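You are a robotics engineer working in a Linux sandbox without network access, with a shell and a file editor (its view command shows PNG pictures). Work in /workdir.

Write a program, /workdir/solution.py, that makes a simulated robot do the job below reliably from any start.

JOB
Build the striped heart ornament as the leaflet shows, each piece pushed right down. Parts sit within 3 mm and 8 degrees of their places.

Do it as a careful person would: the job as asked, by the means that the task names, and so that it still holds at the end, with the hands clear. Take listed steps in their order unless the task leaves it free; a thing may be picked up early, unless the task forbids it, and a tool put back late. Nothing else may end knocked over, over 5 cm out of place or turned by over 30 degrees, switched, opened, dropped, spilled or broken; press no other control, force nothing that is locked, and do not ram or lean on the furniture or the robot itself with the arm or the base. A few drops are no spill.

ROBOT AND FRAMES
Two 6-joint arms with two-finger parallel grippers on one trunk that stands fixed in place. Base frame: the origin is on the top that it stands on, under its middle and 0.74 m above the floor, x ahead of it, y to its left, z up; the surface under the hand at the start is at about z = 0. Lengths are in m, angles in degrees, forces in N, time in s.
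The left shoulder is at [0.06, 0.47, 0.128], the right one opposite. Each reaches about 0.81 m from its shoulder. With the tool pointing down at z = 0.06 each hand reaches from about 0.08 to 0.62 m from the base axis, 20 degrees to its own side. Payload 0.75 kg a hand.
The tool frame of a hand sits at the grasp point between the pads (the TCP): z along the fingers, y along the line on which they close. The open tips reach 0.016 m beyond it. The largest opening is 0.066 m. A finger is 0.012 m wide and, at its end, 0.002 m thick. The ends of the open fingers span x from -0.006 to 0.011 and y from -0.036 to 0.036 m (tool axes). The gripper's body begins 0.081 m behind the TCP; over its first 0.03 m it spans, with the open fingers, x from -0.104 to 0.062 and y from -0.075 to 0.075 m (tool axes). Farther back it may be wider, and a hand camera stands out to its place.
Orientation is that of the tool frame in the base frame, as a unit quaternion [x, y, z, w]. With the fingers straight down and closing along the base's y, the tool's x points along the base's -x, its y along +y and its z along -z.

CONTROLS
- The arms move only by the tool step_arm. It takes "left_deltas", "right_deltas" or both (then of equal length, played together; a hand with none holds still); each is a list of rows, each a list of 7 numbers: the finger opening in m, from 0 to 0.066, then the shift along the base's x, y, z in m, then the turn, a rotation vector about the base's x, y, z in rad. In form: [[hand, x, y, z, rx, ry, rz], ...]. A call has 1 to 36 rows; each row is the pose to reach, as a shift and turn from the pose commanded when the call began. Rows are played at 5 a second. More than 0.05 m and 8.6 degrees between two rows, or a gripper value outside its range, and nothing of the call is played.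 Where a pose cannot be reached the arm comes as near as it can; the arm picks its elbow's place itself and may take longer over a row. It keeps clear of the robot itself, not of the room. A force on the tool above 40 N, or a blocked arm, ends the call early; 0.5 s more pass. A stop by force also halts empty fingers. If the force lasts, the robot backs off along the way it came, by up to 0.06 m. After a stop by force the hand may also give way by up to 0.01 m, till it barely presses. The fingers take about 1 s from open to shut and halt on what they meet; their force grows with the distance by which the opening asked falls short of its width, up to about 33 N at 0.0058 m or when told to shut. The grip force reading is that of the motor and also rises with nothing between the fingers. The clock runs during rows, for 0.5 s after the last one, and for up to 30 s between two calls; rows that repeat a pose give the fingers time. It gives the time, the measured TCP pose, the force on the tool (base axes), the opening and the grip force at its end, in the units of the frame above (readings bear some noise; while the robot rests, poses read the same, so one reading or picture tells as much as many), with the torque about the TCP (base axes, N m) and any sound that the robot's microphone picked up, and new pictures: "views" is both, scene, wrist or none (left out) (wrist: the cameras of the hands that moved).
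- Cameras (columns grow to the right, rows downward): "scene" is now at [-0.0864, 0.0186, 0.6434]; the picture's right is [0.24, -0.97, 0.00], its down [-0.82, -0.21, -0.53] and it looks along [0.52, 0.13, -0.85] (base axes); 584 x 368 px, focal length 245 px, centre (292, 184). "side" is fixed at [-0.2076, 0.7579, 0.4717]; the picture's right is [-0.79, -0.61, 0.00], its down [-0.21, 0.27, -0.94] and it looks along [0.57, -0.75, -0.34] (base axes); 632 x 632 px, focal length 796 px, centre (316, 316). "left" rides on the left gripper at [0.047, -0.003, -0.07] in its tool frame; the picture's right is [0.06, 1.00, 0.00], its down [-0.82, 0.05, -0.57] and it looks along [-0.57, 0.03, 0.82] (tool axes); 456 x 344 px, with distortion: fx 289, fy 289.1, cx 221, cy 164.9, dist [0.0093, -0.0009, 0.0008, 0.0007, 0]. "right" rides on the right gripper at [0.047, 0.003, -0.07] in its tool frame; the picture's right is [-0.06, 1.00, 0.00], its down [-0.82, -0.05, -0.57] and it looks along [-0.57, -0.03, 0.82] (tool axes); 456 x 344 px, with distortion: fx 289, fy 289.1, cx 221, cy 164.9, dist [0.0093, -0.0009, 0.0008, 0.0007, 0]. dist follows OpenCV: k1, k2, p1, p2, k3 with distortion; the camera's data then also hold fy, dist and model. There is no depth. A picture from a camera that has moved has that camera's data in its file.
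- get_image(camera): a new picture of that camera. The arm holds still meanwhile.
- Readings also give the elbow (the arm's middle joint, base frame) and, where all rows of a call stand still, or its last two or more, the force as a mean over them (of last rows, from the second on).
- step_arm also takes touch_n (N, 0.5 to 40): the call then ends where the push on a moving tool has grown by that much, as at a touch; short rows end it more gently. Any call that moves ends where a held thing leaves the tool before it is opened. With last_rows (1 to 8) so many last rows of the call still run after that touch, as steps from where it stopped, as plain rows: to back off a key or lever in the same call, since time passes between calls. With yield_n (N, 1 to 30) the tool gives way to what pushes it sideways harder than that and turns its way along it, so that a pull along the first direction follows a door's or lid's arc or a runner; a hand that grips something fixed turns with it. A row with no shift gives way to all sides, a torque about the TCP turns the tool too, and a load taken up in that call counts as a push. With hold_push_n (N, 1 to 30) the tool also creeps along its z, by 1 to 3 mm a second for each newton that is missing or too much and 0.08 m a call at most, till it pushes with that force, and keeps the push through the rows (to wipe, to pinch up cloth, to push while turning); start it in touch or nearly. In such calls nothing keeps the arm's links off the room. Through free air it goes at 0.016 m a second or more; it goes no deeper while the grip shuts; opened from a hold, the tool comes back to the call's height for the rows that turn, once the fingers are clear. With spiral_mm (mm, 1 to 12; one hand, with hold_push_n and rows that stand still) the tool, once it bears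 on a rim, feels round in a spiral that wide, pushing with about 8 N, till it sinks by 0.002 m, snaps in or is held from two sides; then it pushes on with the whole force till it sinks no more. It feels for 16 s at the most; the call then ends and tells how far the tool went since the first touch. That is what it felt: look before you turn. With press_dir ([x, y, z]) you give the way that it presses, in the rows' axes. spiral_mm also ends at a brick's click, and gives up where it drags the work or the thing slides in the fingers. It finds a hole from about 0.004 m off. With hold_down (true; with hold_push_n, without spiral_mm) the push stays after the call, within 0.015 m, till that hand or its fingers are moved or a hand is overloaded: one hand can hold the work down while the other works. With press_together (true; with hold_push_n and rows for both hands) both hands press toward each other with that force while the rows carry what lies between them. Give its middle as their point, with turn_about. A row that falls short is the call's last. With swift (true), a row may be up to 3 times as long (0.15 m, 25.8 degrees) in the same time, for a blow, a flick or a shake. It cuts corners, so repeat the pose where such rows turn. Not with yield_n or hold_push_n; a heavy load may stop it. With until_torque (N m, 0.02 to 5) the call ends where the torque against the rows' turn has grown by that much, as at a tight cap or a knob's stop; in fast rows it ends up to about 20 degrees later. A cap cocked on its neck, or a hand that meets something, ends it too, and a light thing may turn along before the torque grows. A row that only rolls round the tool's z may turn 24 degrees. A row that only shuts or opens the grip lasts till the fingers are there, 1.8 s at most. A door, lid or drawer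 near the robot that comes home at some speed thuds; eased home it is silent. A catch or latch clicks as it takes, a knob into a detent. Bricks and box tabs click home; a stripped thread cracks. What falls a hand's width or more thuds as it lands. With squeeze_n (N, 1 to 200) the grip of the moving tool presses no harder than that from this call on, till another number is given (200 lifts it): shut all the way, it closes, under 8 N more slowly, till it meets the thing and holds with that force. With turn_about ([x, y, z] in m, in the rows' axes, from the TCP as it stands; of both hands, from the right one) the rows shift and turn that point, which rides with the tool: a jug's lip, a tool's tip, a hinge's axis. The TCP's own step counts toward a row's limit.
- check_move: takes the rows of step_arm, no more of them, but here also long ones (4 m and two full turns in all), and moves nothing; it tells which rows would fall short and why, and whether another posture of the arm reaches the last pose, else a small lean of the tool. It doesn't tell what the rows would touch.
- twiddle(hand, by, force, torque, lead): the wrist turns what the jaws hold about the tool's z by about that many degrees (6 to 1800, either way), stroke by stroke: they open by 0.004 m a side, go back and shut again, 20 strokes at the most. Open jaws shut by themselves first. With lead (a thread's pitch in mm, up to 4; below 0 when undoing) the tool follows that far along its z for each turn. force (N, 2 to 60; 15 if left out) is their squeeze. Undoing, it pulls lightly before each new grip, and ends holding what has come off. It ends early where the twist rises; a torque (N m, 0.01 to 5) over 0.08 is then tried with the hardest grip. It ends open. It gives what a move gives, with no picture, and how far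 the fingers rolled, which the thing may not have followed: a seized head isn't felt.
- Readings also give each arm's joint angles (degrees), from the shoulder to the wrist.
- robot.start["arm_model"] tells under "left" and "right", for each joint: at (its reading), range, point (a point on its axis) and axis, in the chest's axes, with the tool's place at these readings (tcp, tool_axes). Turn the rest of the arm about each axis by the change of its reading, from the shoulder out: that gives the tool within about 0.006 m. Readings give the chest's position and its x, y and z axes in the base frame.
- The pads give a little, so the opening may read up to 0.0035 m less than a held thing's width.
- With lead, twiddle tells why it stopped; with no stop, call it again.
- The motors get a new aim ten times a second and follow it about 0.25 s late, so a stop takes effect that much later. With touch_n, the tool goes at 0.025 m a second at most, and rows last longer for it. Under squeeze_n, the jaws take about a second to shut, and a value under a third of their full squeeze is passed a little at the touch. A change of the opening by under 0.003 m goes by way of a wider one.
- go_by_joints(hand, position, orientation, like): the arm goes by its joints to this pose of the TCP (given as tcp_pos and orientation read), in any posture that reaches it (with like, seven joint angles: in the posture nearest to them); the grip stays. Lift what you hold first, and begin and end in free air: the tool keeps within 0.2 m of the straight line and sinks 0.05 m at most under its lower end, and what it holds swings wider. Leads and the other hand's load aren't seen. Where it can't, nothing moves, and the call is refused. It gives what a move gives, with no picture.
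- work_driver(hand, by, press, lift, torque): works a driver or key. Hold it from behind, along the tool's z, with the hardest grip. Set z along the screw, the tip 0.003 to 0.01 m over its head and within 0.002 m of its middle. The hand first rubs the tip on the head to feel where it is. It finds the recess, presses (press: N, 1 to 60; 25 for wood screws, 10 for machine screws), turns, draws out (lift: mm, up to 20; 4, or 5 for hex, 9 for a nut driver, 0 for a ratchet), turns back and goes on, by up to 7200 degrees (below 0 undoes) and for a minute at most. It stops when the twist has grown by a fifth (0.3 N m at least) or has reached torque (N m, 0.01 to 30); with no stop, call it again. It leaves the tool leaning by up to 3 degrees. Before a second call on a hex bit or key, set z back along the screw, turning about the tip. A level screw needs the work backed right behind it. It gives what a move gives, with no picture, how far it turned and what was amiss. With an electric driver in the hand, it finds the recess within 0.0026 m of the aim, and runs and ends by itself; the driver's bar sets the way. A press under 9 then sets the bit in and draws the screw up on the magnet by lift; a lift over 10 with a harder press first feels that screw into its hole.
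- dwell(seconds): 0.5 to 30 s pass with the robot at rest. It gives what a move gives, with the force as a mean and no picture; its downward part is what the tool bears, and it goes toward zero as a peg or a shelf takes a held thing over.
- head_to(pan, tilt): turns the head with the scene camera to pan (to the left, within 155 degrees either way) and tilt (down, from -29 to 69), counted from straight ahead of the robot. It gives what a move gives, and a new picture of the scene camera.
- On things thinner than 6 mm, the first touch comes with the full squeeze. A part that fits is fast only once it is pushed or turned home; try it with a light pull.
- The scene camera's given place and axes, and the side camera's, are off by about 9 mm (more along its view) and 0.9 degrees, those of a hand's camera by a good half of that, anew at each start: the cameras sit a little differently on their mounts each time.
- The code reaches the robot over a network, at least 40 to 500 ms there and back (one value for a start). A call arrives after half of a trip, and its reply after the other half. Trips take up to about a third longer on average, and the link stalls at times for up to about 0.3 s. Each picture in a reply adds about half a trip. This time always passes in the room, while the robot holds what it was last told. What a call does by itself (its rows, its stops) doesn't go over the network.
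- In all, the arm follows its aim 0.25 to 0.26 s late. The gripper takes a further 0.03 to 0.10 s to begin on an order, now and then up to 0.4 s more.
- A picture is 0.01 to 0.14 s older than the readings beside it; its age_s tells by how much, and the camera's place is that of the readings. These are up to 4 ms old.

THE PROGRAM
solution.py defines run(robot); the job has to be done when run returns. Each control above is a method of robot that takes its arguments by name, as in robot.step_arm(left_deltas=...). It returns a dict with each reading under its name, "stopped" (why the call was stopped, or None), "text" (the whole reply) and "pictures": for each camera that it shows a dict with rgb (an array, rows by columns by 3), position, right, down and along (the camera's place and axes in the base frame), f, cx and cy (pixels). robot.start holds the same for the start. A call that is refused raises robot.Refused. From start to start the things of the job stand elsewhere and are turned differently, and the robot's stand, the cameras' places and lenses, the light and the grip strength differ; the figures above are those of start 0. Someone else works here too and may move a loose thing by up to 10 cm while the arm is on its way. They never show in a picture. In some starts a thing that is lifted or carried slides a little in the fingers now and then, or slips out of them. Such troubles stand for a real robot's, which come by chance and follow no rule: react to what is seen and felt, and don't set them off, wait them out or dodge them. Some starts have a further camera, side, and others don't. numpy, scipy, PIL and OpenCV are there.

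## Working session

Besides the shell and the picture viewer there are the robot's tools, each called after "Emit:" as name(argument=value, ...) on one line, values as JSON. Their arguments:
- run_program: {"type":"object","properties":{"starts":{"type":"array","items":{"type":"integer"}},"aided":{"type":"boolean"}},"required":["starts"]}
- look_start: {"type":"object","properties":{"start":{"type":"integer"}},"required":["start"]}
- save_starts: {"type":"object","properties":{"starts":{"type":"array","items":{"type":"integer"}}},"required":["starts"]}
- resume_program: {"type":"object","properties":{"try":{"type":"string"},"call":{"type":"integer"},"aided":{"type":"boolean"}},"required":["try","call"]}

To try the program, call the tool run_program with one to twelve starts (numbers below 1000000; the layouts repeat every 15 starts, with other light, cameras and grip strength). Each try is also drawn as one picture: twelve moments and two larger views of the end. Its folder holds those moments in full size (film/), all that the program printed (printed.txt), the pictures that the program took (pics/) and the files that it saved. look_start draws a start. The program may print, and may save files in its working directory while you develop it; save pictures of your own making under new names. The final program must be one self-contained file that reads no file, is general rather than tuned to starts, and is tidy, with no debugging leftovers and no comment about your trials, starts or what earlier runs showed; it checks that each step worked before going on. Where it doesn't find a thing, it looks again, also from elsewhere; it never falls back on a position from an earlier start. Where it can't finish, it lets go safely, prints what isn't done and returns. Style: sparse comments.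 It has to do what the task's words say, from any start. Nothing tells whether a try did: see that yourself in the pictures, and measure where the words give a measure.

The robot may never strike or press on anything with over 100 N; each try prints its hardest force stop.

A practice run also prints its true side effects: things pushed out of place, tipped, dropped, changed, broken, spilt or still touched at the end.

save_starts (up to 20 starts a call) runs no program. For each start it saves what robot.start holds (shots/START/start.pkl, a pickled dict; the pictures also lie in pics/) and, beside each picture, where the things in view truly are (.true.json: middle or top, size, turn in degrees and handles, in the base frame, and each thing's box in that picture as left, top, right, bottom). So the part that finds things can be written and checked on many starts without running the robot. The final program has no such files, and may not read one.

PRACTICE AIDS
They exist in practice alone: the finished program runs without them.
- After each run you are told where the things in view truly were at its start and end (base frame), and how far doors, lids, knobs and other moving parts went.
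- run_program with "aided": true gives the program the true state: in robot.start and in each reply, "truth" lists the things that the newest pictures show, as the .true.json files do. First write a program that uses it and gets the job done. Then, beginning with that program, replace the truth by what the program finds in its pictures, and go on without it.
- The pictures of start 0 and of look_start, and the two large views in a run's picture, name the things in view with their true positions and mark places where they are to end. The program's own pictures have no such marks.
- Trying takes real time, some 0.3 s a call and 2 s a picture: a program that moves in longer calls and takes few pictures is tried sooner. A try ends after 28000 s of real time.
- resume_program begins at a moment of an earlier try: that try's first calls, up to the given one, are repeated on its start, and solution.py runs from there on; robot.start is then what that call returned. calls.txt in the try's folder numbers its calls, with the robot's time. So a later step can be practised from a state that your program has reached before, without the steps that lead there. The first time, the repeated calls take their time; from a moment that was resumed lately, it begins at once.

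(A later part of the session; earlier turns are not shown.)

```bash
cd /workdir && ls && wc -l src/*.py && cat src/e_room.py src/f_arms.py
```

```text
dev
exp
mont.py
pics
runs
shots
solution.py
src
start0
v
   292 src/a_geometry.py
   103 src/b_kinematics.py
   245 src/c_vision.py
   351 src/d_world.py
    99 src/e_room.py
   109 src/f_arms.py
   241 src/g_pieces.py
   280 src/h_scout.py
   370 src/i_job.py
  2090 total
# ---------------------------------------------------------------- free room and routes

WIDE = 0.066
AMPLE = 0.025
CHANCE = np.random.default_rng(0)
PARKED = {hand: shift(0.27, 0.5 * SIDE[hand], 0.27) @ turn("z", 30 * SIDE[hand]) @ turn("y", 180) for hand in HANDS}
TRUNK = [Solid(oval(58, 58, 0, 12), oval(58, 58, 90, 12)),
         Solid(oval(28, 28, 80, 8), oval(28, 28, 650, 8) - [100, 0, 0]),
         *[Solid(*[oval(r, r, z, 12) + [60, y, 0] for r, z in ((105, 0), (75, 160))]) for y in (-470, 470)]]
FLOOR = Solid(box((-500, 1000), (-1000, 1000), (-100, 9)))
UNSEEN = Solid(box([0], (-250, 250), (-100, 175)), box((270, 1000), (-460, 460), (-100, 175)))
OUTSKIRTS = [Solid(box(xs, side * np.array(ys), (-100, top))) for side in (1, -1)
             for xs, ys, top in (((-500, 1000), (360, 1000), 55), ((540, 1000), (480, 1000), 260),
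                                 ((-500, 1000), (645, 1000), 1000))]


class Obstacles:
    def __init__(self, solids):
        self.planes = [solid.planes @ inv(T) for solid, T in solids]
        self.stack = np.concatenate(self.planes)
        self.starts = np.cumsum([0] + [len(planes) for planes in self.planes[:-1]])

    def gap(self, solids, least=AMPLE):
        for solid, T in solids:
            stack = self.stack @ T
            apart = np.maximum.reduceat((solid.corners @ stack[:, :3].T).min(0) + stack[:, 3], self.starts)
            for k in np.flatnonzero(apart < least):
                planes = self.planes[k] @ T
                least = min(least, (solid.skin @ planes[:, :3].T + planes[:, 3]).max(1).min())
        return least


class Room:
    """The room in which one hand may move."""

    def __init__(self, world, hand, without=(), planned=(), other_parked=False):
        self.hand, self.zeros = hand, world.mean[world.slots["arm", hand]][:6] / DEG
        other = OTHER[hand]
        tool = PARKED[other] if other_parked else world.tool(other)
        solids = [(solid, np.eye(4)) for solid in TRUNK] + list(planned)
        solids += hand_solids(tool, world.readings[other].opening) + limb_solids(other, joints_for(other, tool))
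        for thing in world.known():
            if thing.hand != hand and thing not in without and thing.shape is not BOARD:
                solids += thing.shape.at(world.pose(thing))
        self.things = Obstacles(solids)
        self.ground = Obstacles([(solid, np.eye(4)) for solid in OUTSKIRTS + [FLOOR if world.surveyed else UNSEEN]])

    def reaches(self, T, margin=0):
        q = joints_for(self.hand, T)
        return min(joint_margin(q), joint_margin(q - self.zeros)) > margin

    def gap(self, T, opening, load=(), low=False):
        """The hand's clearance, up to AMPLE; if low, its fingers and load may come down to the bench."""
        return self.posture_gap(joints_for(self.hand, T), opening, load, low) if self.reaches(T) else -1.0

    def posture_gap(self, q, opening, load=(), low=False):
        T = tool_at(self.hand, q)
        upper_arm, forearm = limb_solids(self.hand, q)
        parts = [(solid, T @ U) for solid, U in load] + hand_solids(T, opening) + [forearm]
        return self.things.gap(parts, self.ground.gap(parts[len(load) + 2 if low else 0:] + [upper_arm]))

    def route(self, start, goal, opening, load=(), widening=0.1, wanted=AMPLE):
        """The postures of the shortest way found between two tool poses that widens from its ends, or None."""
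        ends = [joints_for(self.hand, T) for T in (start, goal)]
        tight = [(self.posture_gap(q, opening, load) - 2 * MM, T) for q, T in zip(ends, (start, goal))]

        def clear(q):
            T = tool_at(self.hand, q)
            need = min([wanted] + [gap + max(widening, -10 * gap) * distance(T, end) for gap, end in tight])
            return self.posture_gap(q, opening, load) >= need

        def length(a, b):
            return norm((a - b) * [1, 1, 1, 0.4, 0.5, 0.25])

        stops = [start, goal, PARKED[self.hand]] + [tool_at(self.hand, q) for q in np.linspace(*ends, 5)[1:-1]]
        vias = [shift(z=z) @ T for T in stops for z in (0.04, 0.09, 0.15, 0.22)] + [T @ shift(z=-0.07) for T in stops]
        vias += [shift(*CHANCE.uniform([-0.15, -0.2, 0], [0.15, 0.2, 0.25])) @ T for T in stops * 10]
        nodes = ends + list(filter(clear, [joints_for(self.hand, T) for T in vias if self.reaches(T)]))
        queue, reached = [(0, 0, (0, 0))], set()
        while queue:
            _, way, path = heapq.heappop(queue)
            a, b = nodes[path[-2]], nodes[path[-1]]
            if path[-1] in reached or not all(map(clear, np.linspace(a, b, int(length(a, b) / 2) + 2)[1:-1])):
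                continue
            if path[-1] == 1:
                return [nodes[k] for k in path[1:]]
            reached.add(path[-1])
            for k, q in enumerate(nodes):
                further = way + length(b, q) + 5
                heapq.heappush(queue, (further + length(q, ends[1]), further, path + (k,)))
        return None


def viewpoints(mount, point, reach):
    """Tool poses that show a point just beyond the fingertips."""
    sight = unit(np.array([0, -0.2, 1]))
    back = inv(shift(*apply(mount, reach * sight)))
    return [shift(*point) @ turn("z", azimuth) @ turn("y", 180 + tilt) @ back
            for azimuth in range(0, 360, 15) for tilt in (-15, 0, 20, 40, 55, 65)]
# ---------------------------------------------------------------- moving

class Arms:
    """Moves the tools to true poses. Each move starts from the reading, which makes up for the last one's lag."""

    def __init__(self, robot, world):
        self.robot, self.world = robot, world
        self.opening = {hand: WIDE for hand in HANDS}

    def held(self, hand):
        return next((thing for thing in self.world.known() if thing.hand == hand), None)

    def send(self, hand, poses, views="wrist"):
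        origin = self.world.readings[hand].tool
        while poses:
            count = len(poses) if len(poses) <= 36 else 30
            batch, poses = poses[:count], poses[count:]
            rows = [[self.opening[hand], *(T - origin)[:3, 3].tolist(), *twist_of(T @ inv(origin))[3:].tolist()]
                    for T in batch]
            try:
                reply = self.robot.step_arm(**{hand + "_deltas": rows}, views="none" if poses else views)
            except self.robot.Refused as refusal:
                raise Setback(f"a move was refused: {refusal}")
            pictures, origin, thing = self.world.take(reply), batch[-1], self.held(hand)
            if thing and self.world.readings[hand].opening < 5 * MM:
                self.world.lose(thing)
                thing.pose[2, 3] += self.world.ground(thing.pose[None, :3, 3])[0] - thing.shape.foot(thing.pose)
                raise Setback(f"the {thing.name} slipped out of the fingers")
            if reply["stopped"]:
                raise Setback(reply["stopped"])
        return pictures

    def follow(self, hand, poses, views):
        return self.send(hand, [self.world.as_read(hand, T) for T in poses + poses[-1:]], views)

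    def straight(self, hand, *goals, step=0.01, views="wrist"):
        poses = [self.world.tool(hand)]
        for goal in goals:
            start = poses[-1]
            count = int(max(distance(start, goal) / step, angle_between(start, goal) / 3)) + 1
            poses += [between(start, goal, k / count) for k in range(1, count + 1)]
        return self.follow(hand, poses[1:], views)

    def rise(self, hand, height, views="wrist"):
        count = int(abs(height) / (0.008 if height > 0 else 0.003)) + 1
        heights = np.r_[np.arange(1, count + 1), count] * height / count
        return self.send(hand, [shift(z=z) @ self.world.readings[hand].tool for z in heights], views)

    def steer(self, hand, point, offsets):
        """Leads a point that rides with the tool; sideways by tipping the wrist, which has little friction."""
        tool, read = self.world.tool(hand), self.world.readings[hand].tool
        lever = point - apply(tool, np.array([0, 0, -WRIST]))
        wrist, poses = apply(read, np.array([0, 0, -WRIST])), []
        for x, y, z in offsets:
            tip = np.clip(np.array([-y, x, 0]) / lever[2], -1.2 * DEG, 1.2 * DEG)
            poses.append(shift(z=z - np.cross(tip, lever)[2]) @ nudge(np.r_[wrist, tip]) @ shift(*-wrist) @ read)
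        return self.send(hand, poses)

    def bulk(self, hand):
        thing = self.held(hand)
        return max(self.opening[hand], self.world.readings[hand].opening), thing.shape.at(thing.pose) if thing else ()

    def back_out(self, hand):
        """Leaves a tight place straight up or, if the hand is empty and that is freer, straight back."""
        room, start = Room(self.world, hand), self.world.tool(hand)
        directions = [np.array([0, 0, 1])] + [-start[:3, 2]] * (not self.held(hand))
        ways = [[shift(*length * way) @ start for length in np.linspace(0.01, 0.07, 7)] for way in directions]
        freest = max(ways, key=lambda way: sum(room.gap(T, *self.bulk(hand)) for T in way))
        self.straight(hand, freest[-1], views="none")

    def find_route(self, hand, goals, opening):
        room = Room(self.world, hand)
        goals = [goal for goal in goals if room.reaches(goal, -3)]
        for wanted in (AMPLE, AMPLE, AMPLE, 0.016, 0.01):
            start = self.world.tool(hand)
            if opening and not self.held(hand) and room.gap(start, WIDE) > 0.01:
                self.opening[hand] = float(opening)
            gap = room.posture_gap(joints_for(hand, start), *self.bulk(hand))
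            for goal, (least, widening) in itertools.product(goals, ((MM, 0.1), (wanted, 0.03))):
                route = gap >= least and room.route(start, goal, *self.bulk(hand), widening, wanted)
                if route:
                    return route
            if gap < wanted:
                self.back_out(hand)
        raise Setback(f"the {hand} arm finds no clear way")

    def travel(self, hand, *goals, views="wrist", opening=None):
        """Goes to the first of the goals that there is a way to."""
        route, poses = self.find_route(hand, goals, opening), []
        for a, b in zip(route, route[1:]):
            fine = [tool_at(hand, q) for q in np.linspace(a, b, 11)]
            rows = 10 * max(max(distance(A, B) / 0.03, angle_between(A, B) / 7) for A, B in zip(fine, fine[1:]))
            speeds = np.r_[0.3, 0.7, np.ones(max(0, int(rows) - 1)), 0.7, 0.3]
            poses += [tool_at(hand, a + (b - a) * share) for share in speeds.cumsum() / speeds.sum()]
        pictures = self.follow(hand, poses, views)
        if angle_between(self.world.tool(hand), poses[-1]) > 12:
            raise Setback(f"the {hand} arm has fallen short")
        return pictures

    def park(self, hand):
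        if distance(self.world.tool(hand), PARKED[hand]) > 0.05:
            self.travel(hand, PARKED[hand], views="none")

    def grip(self, hand, opening, views="none"):
        self.opening[hand] = float(min(opening, WIDE))
        return self.send(hand, [self.world.readings[hand].tool] * 3, views)

    def picture(self, camera):
        return self.world.take(self.robot.get_image(camera=camera))
```

```bash
cd /workdir && cat src/g_pieces.py
```

```text
# ---------------------------------------------------------------- pieces and ways to hold them

Grip = namedtuple("Grip", "pose width")
Pick = namedtuple("Pick", "hand twin grip opening way")
Goal = namedtuple("Goal", "cost seat twin")
Meeting = namedtuple("Meeting", "place twin grip")
TILTS = (-45, -30, -15, 0, 10, 20, 30, 40, 50, 60)
PLAY = 0.02
LIFT = 0.028


class Piece(Thing):
    """A part of the ornament. It slides down over its support, or into it, by its stroke to a seat on the base."""

    def __init__(self, name, shape, colour, height, stroke, support, grips, places=(0,)):
        super().__init__(name, shape, colour)
        self.seats = [shift(x * MM, 0, height * MM) for x in places]
        self.stroke, self.support = stroke * MM, support
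        self.seat = self.width = self.gripped = None
        self.lifts, self.detours, self.balked, self.accessible = 0, 0, False, False
        self.sole = np.array([0, 0, shape.foot(np.eye(4))])
        own = Obstacles(shape.at(np.eye(4)))
        self.grips = [grip for grip in grips if own.gap(hand_solids(grip.pose, grip.width + 9 * MM)) > 4 * MM]


def grips(width, pads, faces=(0,), tilts=TILTS):
    """The wrist leans towards the piece's x by the tilt, with the camera on top."""
    return [Grip(turn("x", face) @ shift(x * MM, 0, z * MM) @ turn("y", 180 + tilt) @ inv(PAD), width * MM)
            for face in faces for x, z in pads for tilt in tilts]


def make_pieces(base):
    dowel = Piece("dowel", dowel_shape(), None, 74.5, 22, base,
                  grips(12, [(-2, 0), (-2, 45), (3.5, 0), (3.5, 45)], tilts=(50, 60, 72, 90, 108)))
    pieces = [dowel, Piece("spool", spool_shape(), None, 33, 139, dowel,
                           grips(32, [(-4, 12)], tilts=(0, 25, 48, 50, 52, 56, 70, 90)))]
    widths = (26, 70, 110, 142, 162, 168)
    for k, colour in enumerate(("purple", "blue", "white", "teal", "pink")):
        bottom, top = widths[k:k + 2]
        ways = grips(22, [(0, 2.5), (12, 2.5), (min(45, 0.28 * top), 2.5)])
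        ways += grips(22, [(0, 1), (min(30, 0.4 * bottom), 1)], [180])
        ways += grips(23, [(min(x, 0.4 * bottom), 1.5) for x in (0, 12, 30)], [90, 270])
        pieces.append(Piece(f"{colour} slat", slat_shape(bottom, top, colour == "pink"), colour,
                            61.5 + 23 * k, 105 - 23 * k, dowel, ways))
    ways = grips(22, [(0, 0), (12, 0), (22, -2)]) + grips(22, [(0, 6), (20, 8)], [180])
    ways += grips(40, [(0, 1.5)], [90, 270])
    return pieces + [Piece(f"{which} red lobe", lobe_shape(), "red", 185, 12, pieces[-1], ways, (-42, 42))
                     for which in ("first", "second")]


def free_seats(world, piece):
    taken = [other.seat for other in world.things if isinstance(other, Piece) and other.seat is not None]
    return [seat for seat in piece.seats if all(distance(seat, other) > MM for other in taken)]


def tightness(gap):
    return (max(0.018 - gap, 0) / 0.005) ** 2 + (max(0.008 - gap, 0) / MM) ** 2 if gap > 2.5 * MM else np.inf


def awkwardness(piece, grasp):
    """How badly a tool pose, in the frame of the upright piece, suits putting it in."""
    pad, tilt = (grasp @ PAD)[:3, 3], np.arctan2(grasp[2, 0], -grasp[2, 2]) / DEG
    if abs(grasp[2, 1]) > 0.2 or not 5 < tilt < 78 or norm(pad[:2]) > 0.027:
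        return np.inf
    return (max(30 - tilt, 0) / 12) ** 2 + tilt / 40 + (norm(pad) / 0.018) ** 2


class Planner:
    """Finds ways to get one piece to its seat: at once, or by way of a free spot or of the other hand."""

    def __init__(self, world, piece, base, board, built=()):
        self.world, self.piece, self.base, self.board = world, piece, base, board
        planned = [part for other in built for seat in other.seats for part in other.shape.at(base.pose @ seat)]
        self.rooms = {hand: Room(world, hand, [piece, *built], planned, other_parked=True) for hand in HANDS}
        self.bench = Obstacles([(FLOOR, shift(z=-BOARD_TOP))] + BOARD.at(board.pose))
        self.upright = [twin for twin in piece.shape.twins if twin[2, 2] > 0.5]
        self.seats = free_seats(world, piece)

    @cached_property
    def when_due(self):
        """The planner for the time when the earlier pieces are in."""
        earlier = self.world.things[:self.world.things.index(self.piece)]
        built = [other for other in earlier if isinstance(other, Piece) and other.seat is None]
        return Planner(self.world, self.piece, self.base, self.board, built) if built else self

    def goal(self, hand, grip, margin=3):
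        room, best = self.rooms[hand], Goal(np.inf, None, None)
        awkward = awkwardness(self.piece, grip.pose)
        for seat, twin in itertools.product(self.seats, self.upright):
            down = self.base.pose @ seat @ twin @ grip.pose
            way = [shift(z=z) @ down for z in np.linspace(0, self.piece.stroke + 0.03, 4)]
            if awkward < best.cost and all(room.reaches(T, margin) for T in way):
                q = joints_for(hand, down)
                cost = awkward + tightness(min(room.gap(T, grip.width + 0.03, low=True) for T in way))
                cost += (max(65 - q[2], 0) / 15) ** 2 + (max(35 - q[4], q[4] - 90, 0) / 15) ** 2
                best = min(best, Goal(cost, seat, twin), key=lambda goal: goal.cost)
        return best

    @cached_property
    def goal_costs(self):
        swings = [PAD @ turn("y", angle) @ inv(PAD) for angle in (-3, 3)]
        return {hand: [max(self.goal(hand, Grip(grip.pose @ swing, grip.width)).cost for swing in swings)
                       for grip in self.piece.grips] for hand in HANDS}

    def access(self, hand, grip, pose, lift=LIFT):
        """The cost of gripping the piece where it has this pose, the opening for it, and the shifts that lead away."""
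        room, T, best = self.rooms[hand], pose @ grip.pose, (np.inf, None, None)
        if T[2, 2] > -0.3 or not room.reaches(T, 3):
            return best
        load, own = self.piece.shape.at(inv(grip.pose)), Obstacles(self.piece.shape.at(pose))
        resting = min(room.things.gap(self.piece.shape.at(pose)) - MM, 8 * MM)
        outward = unit((pose - self.base.pose)[:3, 3] * [1, 1, 0])
        for opening, direction in itertools.product((PLAY, 0.6 * PLAY), ([0, 0, 1], -T[:3, 2], outward + [0, 0, 1])):
            extra, opening = 2 * (opening < PLAY), grip.width + opening
            if best[0] <= extra or self.bench.gap(hand_solids(T, opening)[:2]) < 0:
                continue
            way = [np.array([0, 0, lift]) + share * 0.08 * unit(np.array(direction)) for share in (0, 0.33, 0.67, 1)]
            cost = extra + tightness(room.gap(T, opening, low=True))
            for U in [shift(*step) @ T for step in way]:
                if cost < best[0]:
                    free = room.things.gap([(solid, U @ V) for solid, V in load]) > resting
                    cost = max(cost, extra + tightness(room.gap(U, opening, low=True))) if free else np.inf
            steps = np.r_[np.linspace(0, way[0], 4), np.linspace(way[0], way[-1], 9)]
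            if cost < best[0] and all(own.gap(hand_solids(shift(*step) @ T, opening)) > 4 * MM for step in steps):
                best = cost, opening, (way[0], way[-1])
        return best

    def pick(self, lift=LIFT, pull=(0, 0, 0)):
        """The cost and plan of the best grip; the more often the piece was lifted in vain, the more they vary."""
        options, pose = [], shift(*pull) @ self.piece.pose
        for hand, twin in itertools.product(HANDS, self.piece.shape.twins):
            for grip, goal_cost in zip(self.piece.grips, self.goal_costs[hand]):
                T = pose @ twin @ grip.pose
                if T[2, 2] < -0.3 and self.rooms[hand].reaches(T, 3):
                    upright = grip.pose[2, 2] < -0.4
                    detour = (8 if upright else 13) + (goal_cost == np.inf) + 5 * self.piece.detours
                    onward = min(goal_cost, detour + norm((grip.pose @ PAD)[:3, 3]) / 0.05)
                    onward += (max(60 - joints_for(hand, T)[2], 0) / 20) ** 2
                    onward += CHANCE.uniform(0, max(self.piece.lifts - 1, 0))
                    options.append((onward, not upright and goal_cost == np.inf, hand, twin, grip))
        best, least = None, np.inf
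        for onward, handed_over, hand, twin, grip in sorted(options, key=lambda option: option[0]):
            if onward < least:
                cost, opening, way = self.access(hand, grip, pose @ twin, lift)
                if handed_over and cost + onward < least:
                    cost += self.meeting(hand, grip)[0]
                if cost + onward < least:
                    best, least = Pick(hand, twin, grip, opening, way), cost + onward
        return least, best

    def pulls(self):
        """The shifts by which the piece can slide, and their costs: pulled crosswise, it may roll over."""
        shape, pose, things = self.piece.shape, self.piece.pose, self.rooms["left"].things
        for pull in np.r_[oval(0.05, 0.05, 0, 12), oval(0.09, 0.09, 0, 24)]:
            way = [shape.at(shift(*share * pull) @ pose) for share in np.linspace(0, 1, 7)]
            free = all(min(map(others.gap, way)) > min(others.gap(way[0]), 0) - 2 * MM for others in (things, self.bench))
            if free and not np.ptp(self.world.ground(pose[:3, 3] + [0 * pull, 1.2 * pull])):
                crosswise = norm(np.cross(unit(pose[:3, :3] @ shape.long_axis), unit(pull)))
                yield min(self.pick(pull=pull)[0], 60) / 3 + 8 * crosswise ** 2 + CHANCE.uniform(0, 2), pull

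    def touches(self):
        """Tool poses with the fingertips on top of the piece, and their costs."""
        shape, pose = self.piece.shape, self.piece.pose
        skin = apply(pose, np.concatenate([solid.skin for solid in shape.solids]))
        for share, azimuth, tilt in itertools.product((0, -0.3, 0.3, -0.6, 0.6), range(0, 360, 15), (0, 20, 40)):
            x, y, _ = apply(pose, share * shape.long_axis)
            top = shift(x, y, skin[norm(skin[:, :2] - [x, y], axis=1) < 0.012, 2].max())
            yield 12 * share ** 2 + tilt / 20, top @ turn("z", azimuth) @ turn("y", 180 + tilt) @ inv(TIP)

    def drag(self):
        """For a piece that cannot be gripped: how to set the fingertips on it, and the pull that frees it."""
        pulls, opening, up = list(self.pulls()), self.piece.grips[0].width - 0.011, np.array([0, 0, LIFT])
        best, least = None, np.inf
        for hand, (extra, T) in itertools.product(HANDS, self.touches()):
            way = up, up - 0.08 * T[:3, 2]
            for cost, pull in pulls if self.rooms[hand].gap(T, opening, low=True) > 3 * MM else ():
                if cost + extra < least:
                    steps = [step + share * pull for step in (0 * up, *way) for share in (0, 0.5, 1)]
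                    cost += tightness(min(self.rooms[hand].gap(shift(*step) @ T, opening, low=True) for step in steps))
                if cost + extra < least:
                    plan = Pick(hand, np.eye(4), Grip(inv(self.piece.pose) @ T, opening), opening, way)
                    best, least = (plan, pull), cost + extra
        return best

    def spot(self, hand, grip, rests):
        """A pose on the board in which to leave the piece for a better grip, and the way there."""
        shape, here = self.piece.shape, self.world.pose(self.piece)
        lying = [rest @ twin for rest in rests for twin in shape.twins if (rest @ twin @ grip.pose)[2, 2] < -0.3]
        if not lying:
            return None
        rest = min(lying, key=lambda T: (T @ grip.pose)[2, 2])
        onward = sorted(((cost, taker, other) for taker, costs in self.when_due.goal_costs.items()
                         for other, cost in zip(self.piece.grips, costs)), key=lambda option: option[0])
        grid = itertools.product(np.linspace(-0.3, 0.3, 16), np.linspace(-0.1, 0.1, 6), range(0, 360, 30))
        poses = [shift(x, y, BOARD_TOP - shape.foot(rest)) @ turn("z", angle) @ rest for x, y, angle in grid]
        poses = [self.board.pose @ T for T in poses if (np.abs(apply(T, shape.corners)[:, :2]) < [0.32, 0.14]).all()]
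        best, least = None, np.inf
        for tried, T in enumerate(sorted(poses, key=lambda T: distance(T, here) + angle_between(T, here) * MM)):
            if least > 0.5 + tried / 150 and self.rooms[hand].things.gap(shape.at(T)) > 0.015:
                cost, opening, way = self.access(hand, grip, shift(z=3 * MM) @ T)
                if cost < least and rest[2, 2] > 0.5:
                    further = min(least - cost, 20)
                    for (goal_cost, taker, other), twin in itertools.product(onward, self.upright):
                        extra = goal_cost - onward[0][0]
                        if extra < further:
                            further = min(further, extra + self.when_due.access(taker, other, T @ twin)[0])
                    cost += further + 0.1
                if cost < least:
                    best, least = (T, opening, way), cost
        return best

    def meeting(self, giver, grip):
        """The cost of handing the piece over, where to hold it for that, and the taker's grip."""
        taker, load = OTHER[giver], self.piece.shape.at(inv(grip.pose))
        giving = Obstacles([part for back, play in ((0, 0), (0, 0.012), (0.02, 0.012), (0.05, 0.012))
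                            for part in hand_solids(grip.pose @ shift(z=-back), grip.width + play)])
        options = []
        for twin in self.piece.shape.twins:
            for other, goal_cost in zip(self.piece.grips, self.goal_costs[taker]):
                if other.pose[2, 2] < -0.4 and other.pose[2, 0] > 0.3:
                    gap = min(giving.gap(hand_solids(twin @ other.pose @ shift(z=-back), other.width + play))
                              for back, play in ((0, 0), (0, PLAY), (0.025, PLAY)))
                    options.append((tightness(gap) + min(goal_cost, 7), twin, other))
        places = [shift(x, y, z) @ turn("z", yaw) @ turn("y", pitch) @ turn("x", roll)
                  for z in (0.16, 0.24, 0.34) for x, y in ((0.3, 0.12), (0.3, -0.12), (0.17, 0), (0.3, 0))
                  for pitch in (0, -30, 30) for yaw in (90, -90) for roll in range(0, 360, 30)]
        for cost, twin, other in sorted(options, key=lambda option: option[0])[:6]:
            for T in places if cost < np.inf else ():
                tools = {giver: T @ grip.pose, taker: T @ twin @ other.pose}
                ways = [(hand, U @ shift(z=-back)) for hand, U in tools.items() for back in (0, 0.07)]
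                if (all(self.rooms[hand].reaches(U, 6) for hand, U in ways)
                        and all(self.rooms[hand].gap(U, WIDE) >= AMPLE for hand, U in ways)
                        and self.rooms[giver].gap(tools[giver], WIDE, load) >= AMPLE and arms_apart(tools)):
                    return cost, Meeting(T, twin, other)
        return np.inf, None


def arms_apart(tools):
    limbs = {hand: limb_solids(hand, joints_for(hand, T)) for hand, T in tools.items()}
    return all(Obstacles(limbs[OTHER[hand]]).gap(limbs[hand] + hand_solids(T, WIDE)) >= AMPLE
               for hand, T in tools.items())
```

```bash
cd /workdir && cat src/h_scout.py
```

```text
# ---------------------------------------------------------------- looking

TOUR = [(0.32, 0.03), (0.3, 0.1), (0.44, 0.1), (0.44, 0.28), (0.22, 0.28), (0.16, 0.08), (0.3, 0.18), (0.32, 0.0)]
SURE = 0.7
LIKELY = 0.55
LEAN = spread(0.15, 0.15, 0.1, 0.7, 0.7, 1.2)
NUDGED = spread(0.2, 0.2, 0, 0, 0, 0.1)
DOWEL_PLAY = spread(0, 0, 0, 1.6, 1.6, 2.5)
SLAT_PLAY = spread(0, 0, 0, 0, 0, 6)
SEATED = spread(0.5, 0.5, 0.15, 0.4, 0.4, 2)


class Scout:
    """Finds the things and keeps track of them."""

    def __init__(self, robot):
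        self.base = Thing("base", BASE, "stone")
        self.base.seat = np.eye(4)
        self.board = Thing("board", BOARD, tracked=False)
        self.leaflet = Thing("leaflet", LEAFLET, "white", tracked=False)
        self.holder = Thing("dowel holder", HOLDER, tracked=False)
        self.pieces = make_pieces(self.base)
        self.dowel = self.pieces[0]
        self.world = World([self.base, self.board, self.leaflet, self.holder] + self.pieces, robot.start)
        self.robot, self.arms = robot, Arms(robot, self.world)
        self.finger_views = [view for view in self.world.take(robot.start) if view.camera in HANDS]
        self.pans = itertools.cycle((0, 15, -15))

    def overview(self, turn_head=False):
        for hand in HANDS:
            self.arms.park(hand)
        if turn_head:
            return self.world.take(self.robot.head_to(pan=next(self.pans), tilt=57))
        return self.arms.picture("scene")

    def viewpoints(self, hand, point, *reaches):
        room = Room(self.world, hand, other_parked=True)
        return [T for reach in reaches for T in viewpoints(self.world.mount(hand), point, reach)
                if room.reaches(T, 7) and room.gap(T, WIDE) >= AMPLE]

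    def visit(self, hand, ranked):
        self.arms.park(OTHER[hand])
        return self.arms.travel(hand, *ranked[:9:2], opening=WIDE)

    def tour(self):
        """Pictures from all over the bench, in postures as unlike as can be."""
        views = []
        for hand in HANDS:
            used = [self.world.readings[hand].q]

            def novelty(T):
                q = joints_for(hand, T)
                return norm((q - used) * [1, 1, 1, 0.7, 1, 0.4], axis=1).min() - 0.1 * abs(q[5] - used[-1][5])

            for x, y in TOUR:
                options = self.viewpoints(hand, np.array([x, y * SIDE[hand], 0.02]), 0.34, 0.39)
                if options:
                    views += self.visit(hand, sorted(options, key=novelty, reverse=True))
                    used.append(self.world.readings[hand].q)
        return views

    def close_views(self, point, reach, steepness=0.82, hands=HANDS):
        """Two slanting pictures of a point from different sides, by the nearer hand if it can."""
        screens = [part for thing in self.world.tracked() for part in thing.shape.at(self.world.pose(thing))]
        for hand in sorted(hands, key=lambda hand: bool(self.arms.held(hand)) - point[1] * SIDE[hand]):
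            options = []
            for T in self.viewpoints(hand, point, reach, reach + 0.06):
                eye = (T @ self.world.mount(hand))[:3, 3]
                side = unit(eye - point)
                near = point[None] + 0.06 * side
                if not any(solid.blocks(apply(inv(U), eye), apply(inv(U), near), 0.01)[0] for solid, U in screens):
                    options.append((T, side, 3 * norm(eye - point) + 4 * abs(side[2] - steepness)))
            if options:
                views, last = [], np.zeros(3)
                for _ in range(2):
                    here = self.world.readings[hand].q
                    options.sort(key=lambda option: option[2] + 3 * max(option[1] @ last, 0.6)
                                 + norm(joints_for(hand, option[0]) - here) / 400)
                    views += self.visit(hand, [option[0] for option in options])
                    last = unit(self.world.camera(views[-1])[:3, 3] - point)
                self.world.see(views)
                return views
        return []

    def candidates(self, views, thing, area=BENCH, rests=None, floor=0):
        if not views:
            return []
        poses = stances(thing.shape, thing.shape.rests[:rests], [floor], np.clip(0.6 / thing.shape.radius, 7.5, 15))
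        return [pose for score, pose in self.world.search(views, thing, poses, area, not floor) if score > 0.15]

    def plausibility(self, piece):
        """Nil if the piece would reach into something, and less than one if nothing known bears it."""
        def gap(without):
            others = [part for thing in self.world.known() if thing not in without and not thing.lost
                      for part in thing.shape.at(self.world.pose(thing))]
            return Obstacles(others + [(FLOOR, shift(z=-BOARD_TOP))]).gap(piece.shape.at(piece.pose))

        return (gap([piece, piece.support, self.holder, self.board]) > -5 * MM) * (0.85 + 0.15 * (gap([piece]) < 6 * MM))

    def identify(self, piece, views, near):
        """Works out how a piece lies near a pose, flat or else propped up; tells how well that fits."""
        shape, poses = piece.shape, [near]
        flat = [stances(shape, [rest], [0], 5) for rest in shape.rests]
        propped = [stances(shape, [turn("y", slant) @ rest for slant in (15, 30, 45)], (0, 0.01, 0.025), 7.5)
                   for rest in shape.rests]
        for ways, reach in ((flat, 0.02), (propped, 0.04)):
            area = near[:2, 3] + [[-reach], [reach]]
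            poses += [pose for way in ways for _, pose in self.world.search(views, piece, way, area, ways is flat)[:1]]
            sighting = self.world.choose(views, piece, poses, LOOSE)
            score = quality(sighting) * (sighting.count > 60) * self.plausibility(piece)
            if score > SURE or quality(sighting) < 0.25:
                break
            poses = [piece.pose]
        return score

    def locate(self, piece, leads, views=None):
        """Follows some leads till one shows the piece for sure, or else takes the best."""
        best, least = None, LIKELY
        for near in leads:
            piece.pose = None
            shown = views or self.close_views(near[:3, 3], 0.23 if self.world.surveyed else 0.3) + self.overview()
            score = self.identify(piece, shown, near)
            if score > least:
                best, least = piece.pose, score
            if score > SURE:
                return
            piece.pose = None
        if best is not None:
            self.world.put(piece, best, 0.4 * LOOSE)

    def seat_under(self, piece, pose):
        seats = [seat for seat in free_seats(self.world, piece) if norm((pose - self.base.pose @ seat)[:2, 3]) < 0.012]
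        return seats[0] if seats else None

    def leads(self, piece, last):
        """Places to look at closely: on the seat, along the way that the piece came, and then anywhere."""
        if last is not None:
            seat = self.seat_under(piece, last)
            if seat is not None:
                yield self.base.pose @ seat
            ends = np.array([T[:3, 3] for T in (last, piece.origin) if T is not None])
            views, area = self.overview(), surroundings(ends, 0.14)
            if piece.colour:
                yield from self.candidates(views, piece, area)[:2]
            for x, y, _ in np.linspace(ends[0], ends[-1], 1 + int(norm(ends[0] - ends[-1]) / 0.15)):
                views += self.close_views(np.array([x, y, 0.02]), 0.3)
            yield from self.candidates(views, piece, area)[:3]
            if seat is not None:
                yield self.base.pose @ shift(z=piece.stroke) @ seat
        yield from self.candidates(self.overview(), piece)[:2]
        yield from self.candidates(self.tour(), piece)[:4]

    def find(self, piece):
        last, piece.pose, piece.lost, piece.accessible = piece.pose, None, False, False
        self.world.surveyed = self.dowel.pose is not None
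        self.locate(piece, self.leads(piece, last))
        self.world.surveyed, piece.origin = self.dowel.pose is not None, None

    def glance(self, scene):
        """Takes a first guess at the things from one picture of the head."""
        world = self.world
        for thing in world.things:
            thing.pose = None
        world.forget_errors()
        world.put(self.leaflet, world.search(scene, self.leaflet, stances(LEAFLET, LEAFLET.rests, [0], 4, 0))[0][1], FLAT)
        for thing in [self.base] + [piece for piece in self.pieces if piece.colour]:
            for pose in self.candidates(scene, thing, rests=1, floor=BOARD_TOP)[:1]:
                world.put(thing, pose, FLAT if thing is self.base else LOOSE)
        if self.base.pose is None:
            raise Setback("the base is not to be seen")
        world.see(scene, trust=0.03)

    def settle(self, views, thing, near, reach):
        poses = stances(thing.shape, thing.shape.rests, [0], 1, heading(near))
        self.world.put(thing, self.world.search(views, thing, poses, near[:2, 3] + [[-reach], [reach]])[0][1], FLAT)

    def level(self, thing):
        """A thing that stands nearly flat on the ground does so exactly, and so tells which way is up."""
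        place = thing.pose[:3, 3]
        flat = shift(*place[:2], self.world.ground(place[None])[0] - thing.shape.foot(np.eye(4)))
        flat = flat @ turn("z", heading(thing.pose))
        if distance(flat, thing.pose) < 3 * MM and angle_between(flat, thing.pose) < 0.1 / thing.shape.radius:
            self.world.put(thing, flat, LOOSE if thing is self.dowel else FLAT)

    def survey(self):
        """Finds the things, and learns the errors of the arms and cameras from them."""
        world, scene = self.world, self.overview(turn_head=True)
        self.glance(scene)
        for view in self.finger_views:
            world.see_fingers(view)
        # arms whose errors are not yet known keep farther from the leaflet
        leaflet, self.leaflet.pose = self.leaflet.pose, self.leaflet.pose @ shift(-0.04)
        views = self.tour()
        self.leaflet.pose = leaflet
        for view in views:
            world.see([view], trust=0.03)
        views += scene
        sightings = world.recalibrate(self.finger_views, views)
        if quality(sightings[self.base]) < SURE:
            raise Setback("the pictures do not agree on the base")
        self.settle(views, self.leaflet, shift(*leaflet[:3, 3]) @ turn("z", heading(self.base.pose) % 180 - 90), 0.06)
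        self.leaflet.pose = self.leaflet.pose @ shift(-5 * MM)
        self.settle(views, self.board, self.base.pose, 0.1)
        doubtful = [piece for piece in self.pieces if piece not in sightings or quality(sightings[piece]) < SURE + 0.1]
        for piece in doubtful:
            piece.lost = True
        for piece in reversed(doubtful):
            if piece.pose is not None:
                self.locate(piece, [piece.pose], views)
            if piece.pose is None:
                area = surroundings(apply(self.board.pose, BOARD.corners), -0.02) if piece is self.dowel else BENCH
                self.locate(piece, self.candidates(views, piece, area, rests=1)[:3], views)
        for piece in world.tracked():
            self.level(piece)
        world.surveyed = self.dowel.pose is not None
        if world.surveyed:
            foot = shift(*self.dowel.pose[:2, 3], BOARD_TOP + 0.01)
            world.put(self.holder, foot @ turn("z", heading(self.dowel.pose)), FLAT)
        world.recalibrate(self.finger_views, views)

    def unsettle(self, deviations=SEATED):
        """Allows for what a touch may have done to the parts that are in."""
        self.world.loosen(self.base, NUDGED)
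        for piece in self.stack():
            relative, sole = inv(piece.support.seat) @ piece.seat, shift(*piece.sole)
            askew = [inv(piece.support.pose @ relative) @ piece.pose @ twin for twin in piece.shape.twins]
            play, doubt = (DOWEL_PLAY, LEAN) if piece is self.dowel else (SLAT_PLAY, deviations)
            kept = nudge(np.clip(twist_of(max(askew, key=np.trace)), -play, play))
            self.world.put_on(piece, piece.support, relative @ sole @ kept @ inv(sole), doubt, sole)

    def stack(self):
        return [piece for piece in self.pieces if piece.seat is not None]

    def count_out(self, piece):
        piece.seat = None
        self.world.lose(piece)
        raise Setback(f"the {piece.name} is not on its seat")

    def check_stack(self, sightings):
        if self.base.lost:
            return
        if quality(sightings[self.base]) < min(0.45, (sightings[self.base].count - 30) / 200):
            self.base.lost = True
            raise Setback("the base is not where it was")
        for top in self.stack()[-1:]:
            if sightings[top].count > 120 and quality(sightings[top]) < 0.25:
                self.count_out(top)

    def watch(self, views):
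        sightings = self.world.see(views)
        self.check_stack(sightings)
        return sightings

    def find_base(self):
        world, last, scene = self.world, self.base.pose, self.overview()
        for piece in self.stack():
            piece.lost = True
        for pose in self.candidates(scene, self.base, surroundings(last[None, :3, 3], 0.14), floor=BOARD_TOP)[:1]:
            world.put(self.base, min((pose @ twin for twin in BASE.twins), key=lambda T: angle_between(T, last)), FLAT)
        self.unsettle()
        if self.base.lost:
            raise Setback("the base is not to be seen")
        world.see(scene)
        self.watch(self.close_views(self.base.pose[:3, 3], 0.36) or scene)

    def review(self, wanted):
        """Checks from the head whether pieces were moved, and makes sure of where the wanted one is."""
        world, scene = self.world, self.overview()
        lying = [piece for piece in self.pieces if piece in world.tracked() and piece.colour and piece.seat is None]
        sightings = world.fit(scene, lying + [self.base] + self.stack(), reach=3).sightings
        self.check_stack(sightings)
        for piece in lying:
            if sightings[piece].count > 30 and sightings[piece].share < 0.4:
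                for pose in self.candidates(scene, piece, surroundings(piece.pose[None, :3, 3], 0.12))[:1]:
                    piece.pose, piece.lost = pose, True
        for piece in self.pieces:
            if piece.lost or piece is wanted and piece.pose is None:
                self.find(piece)
        if wanted.pose is None:
            raise Setback(f"the {wanted.name} is not to be seen")
```

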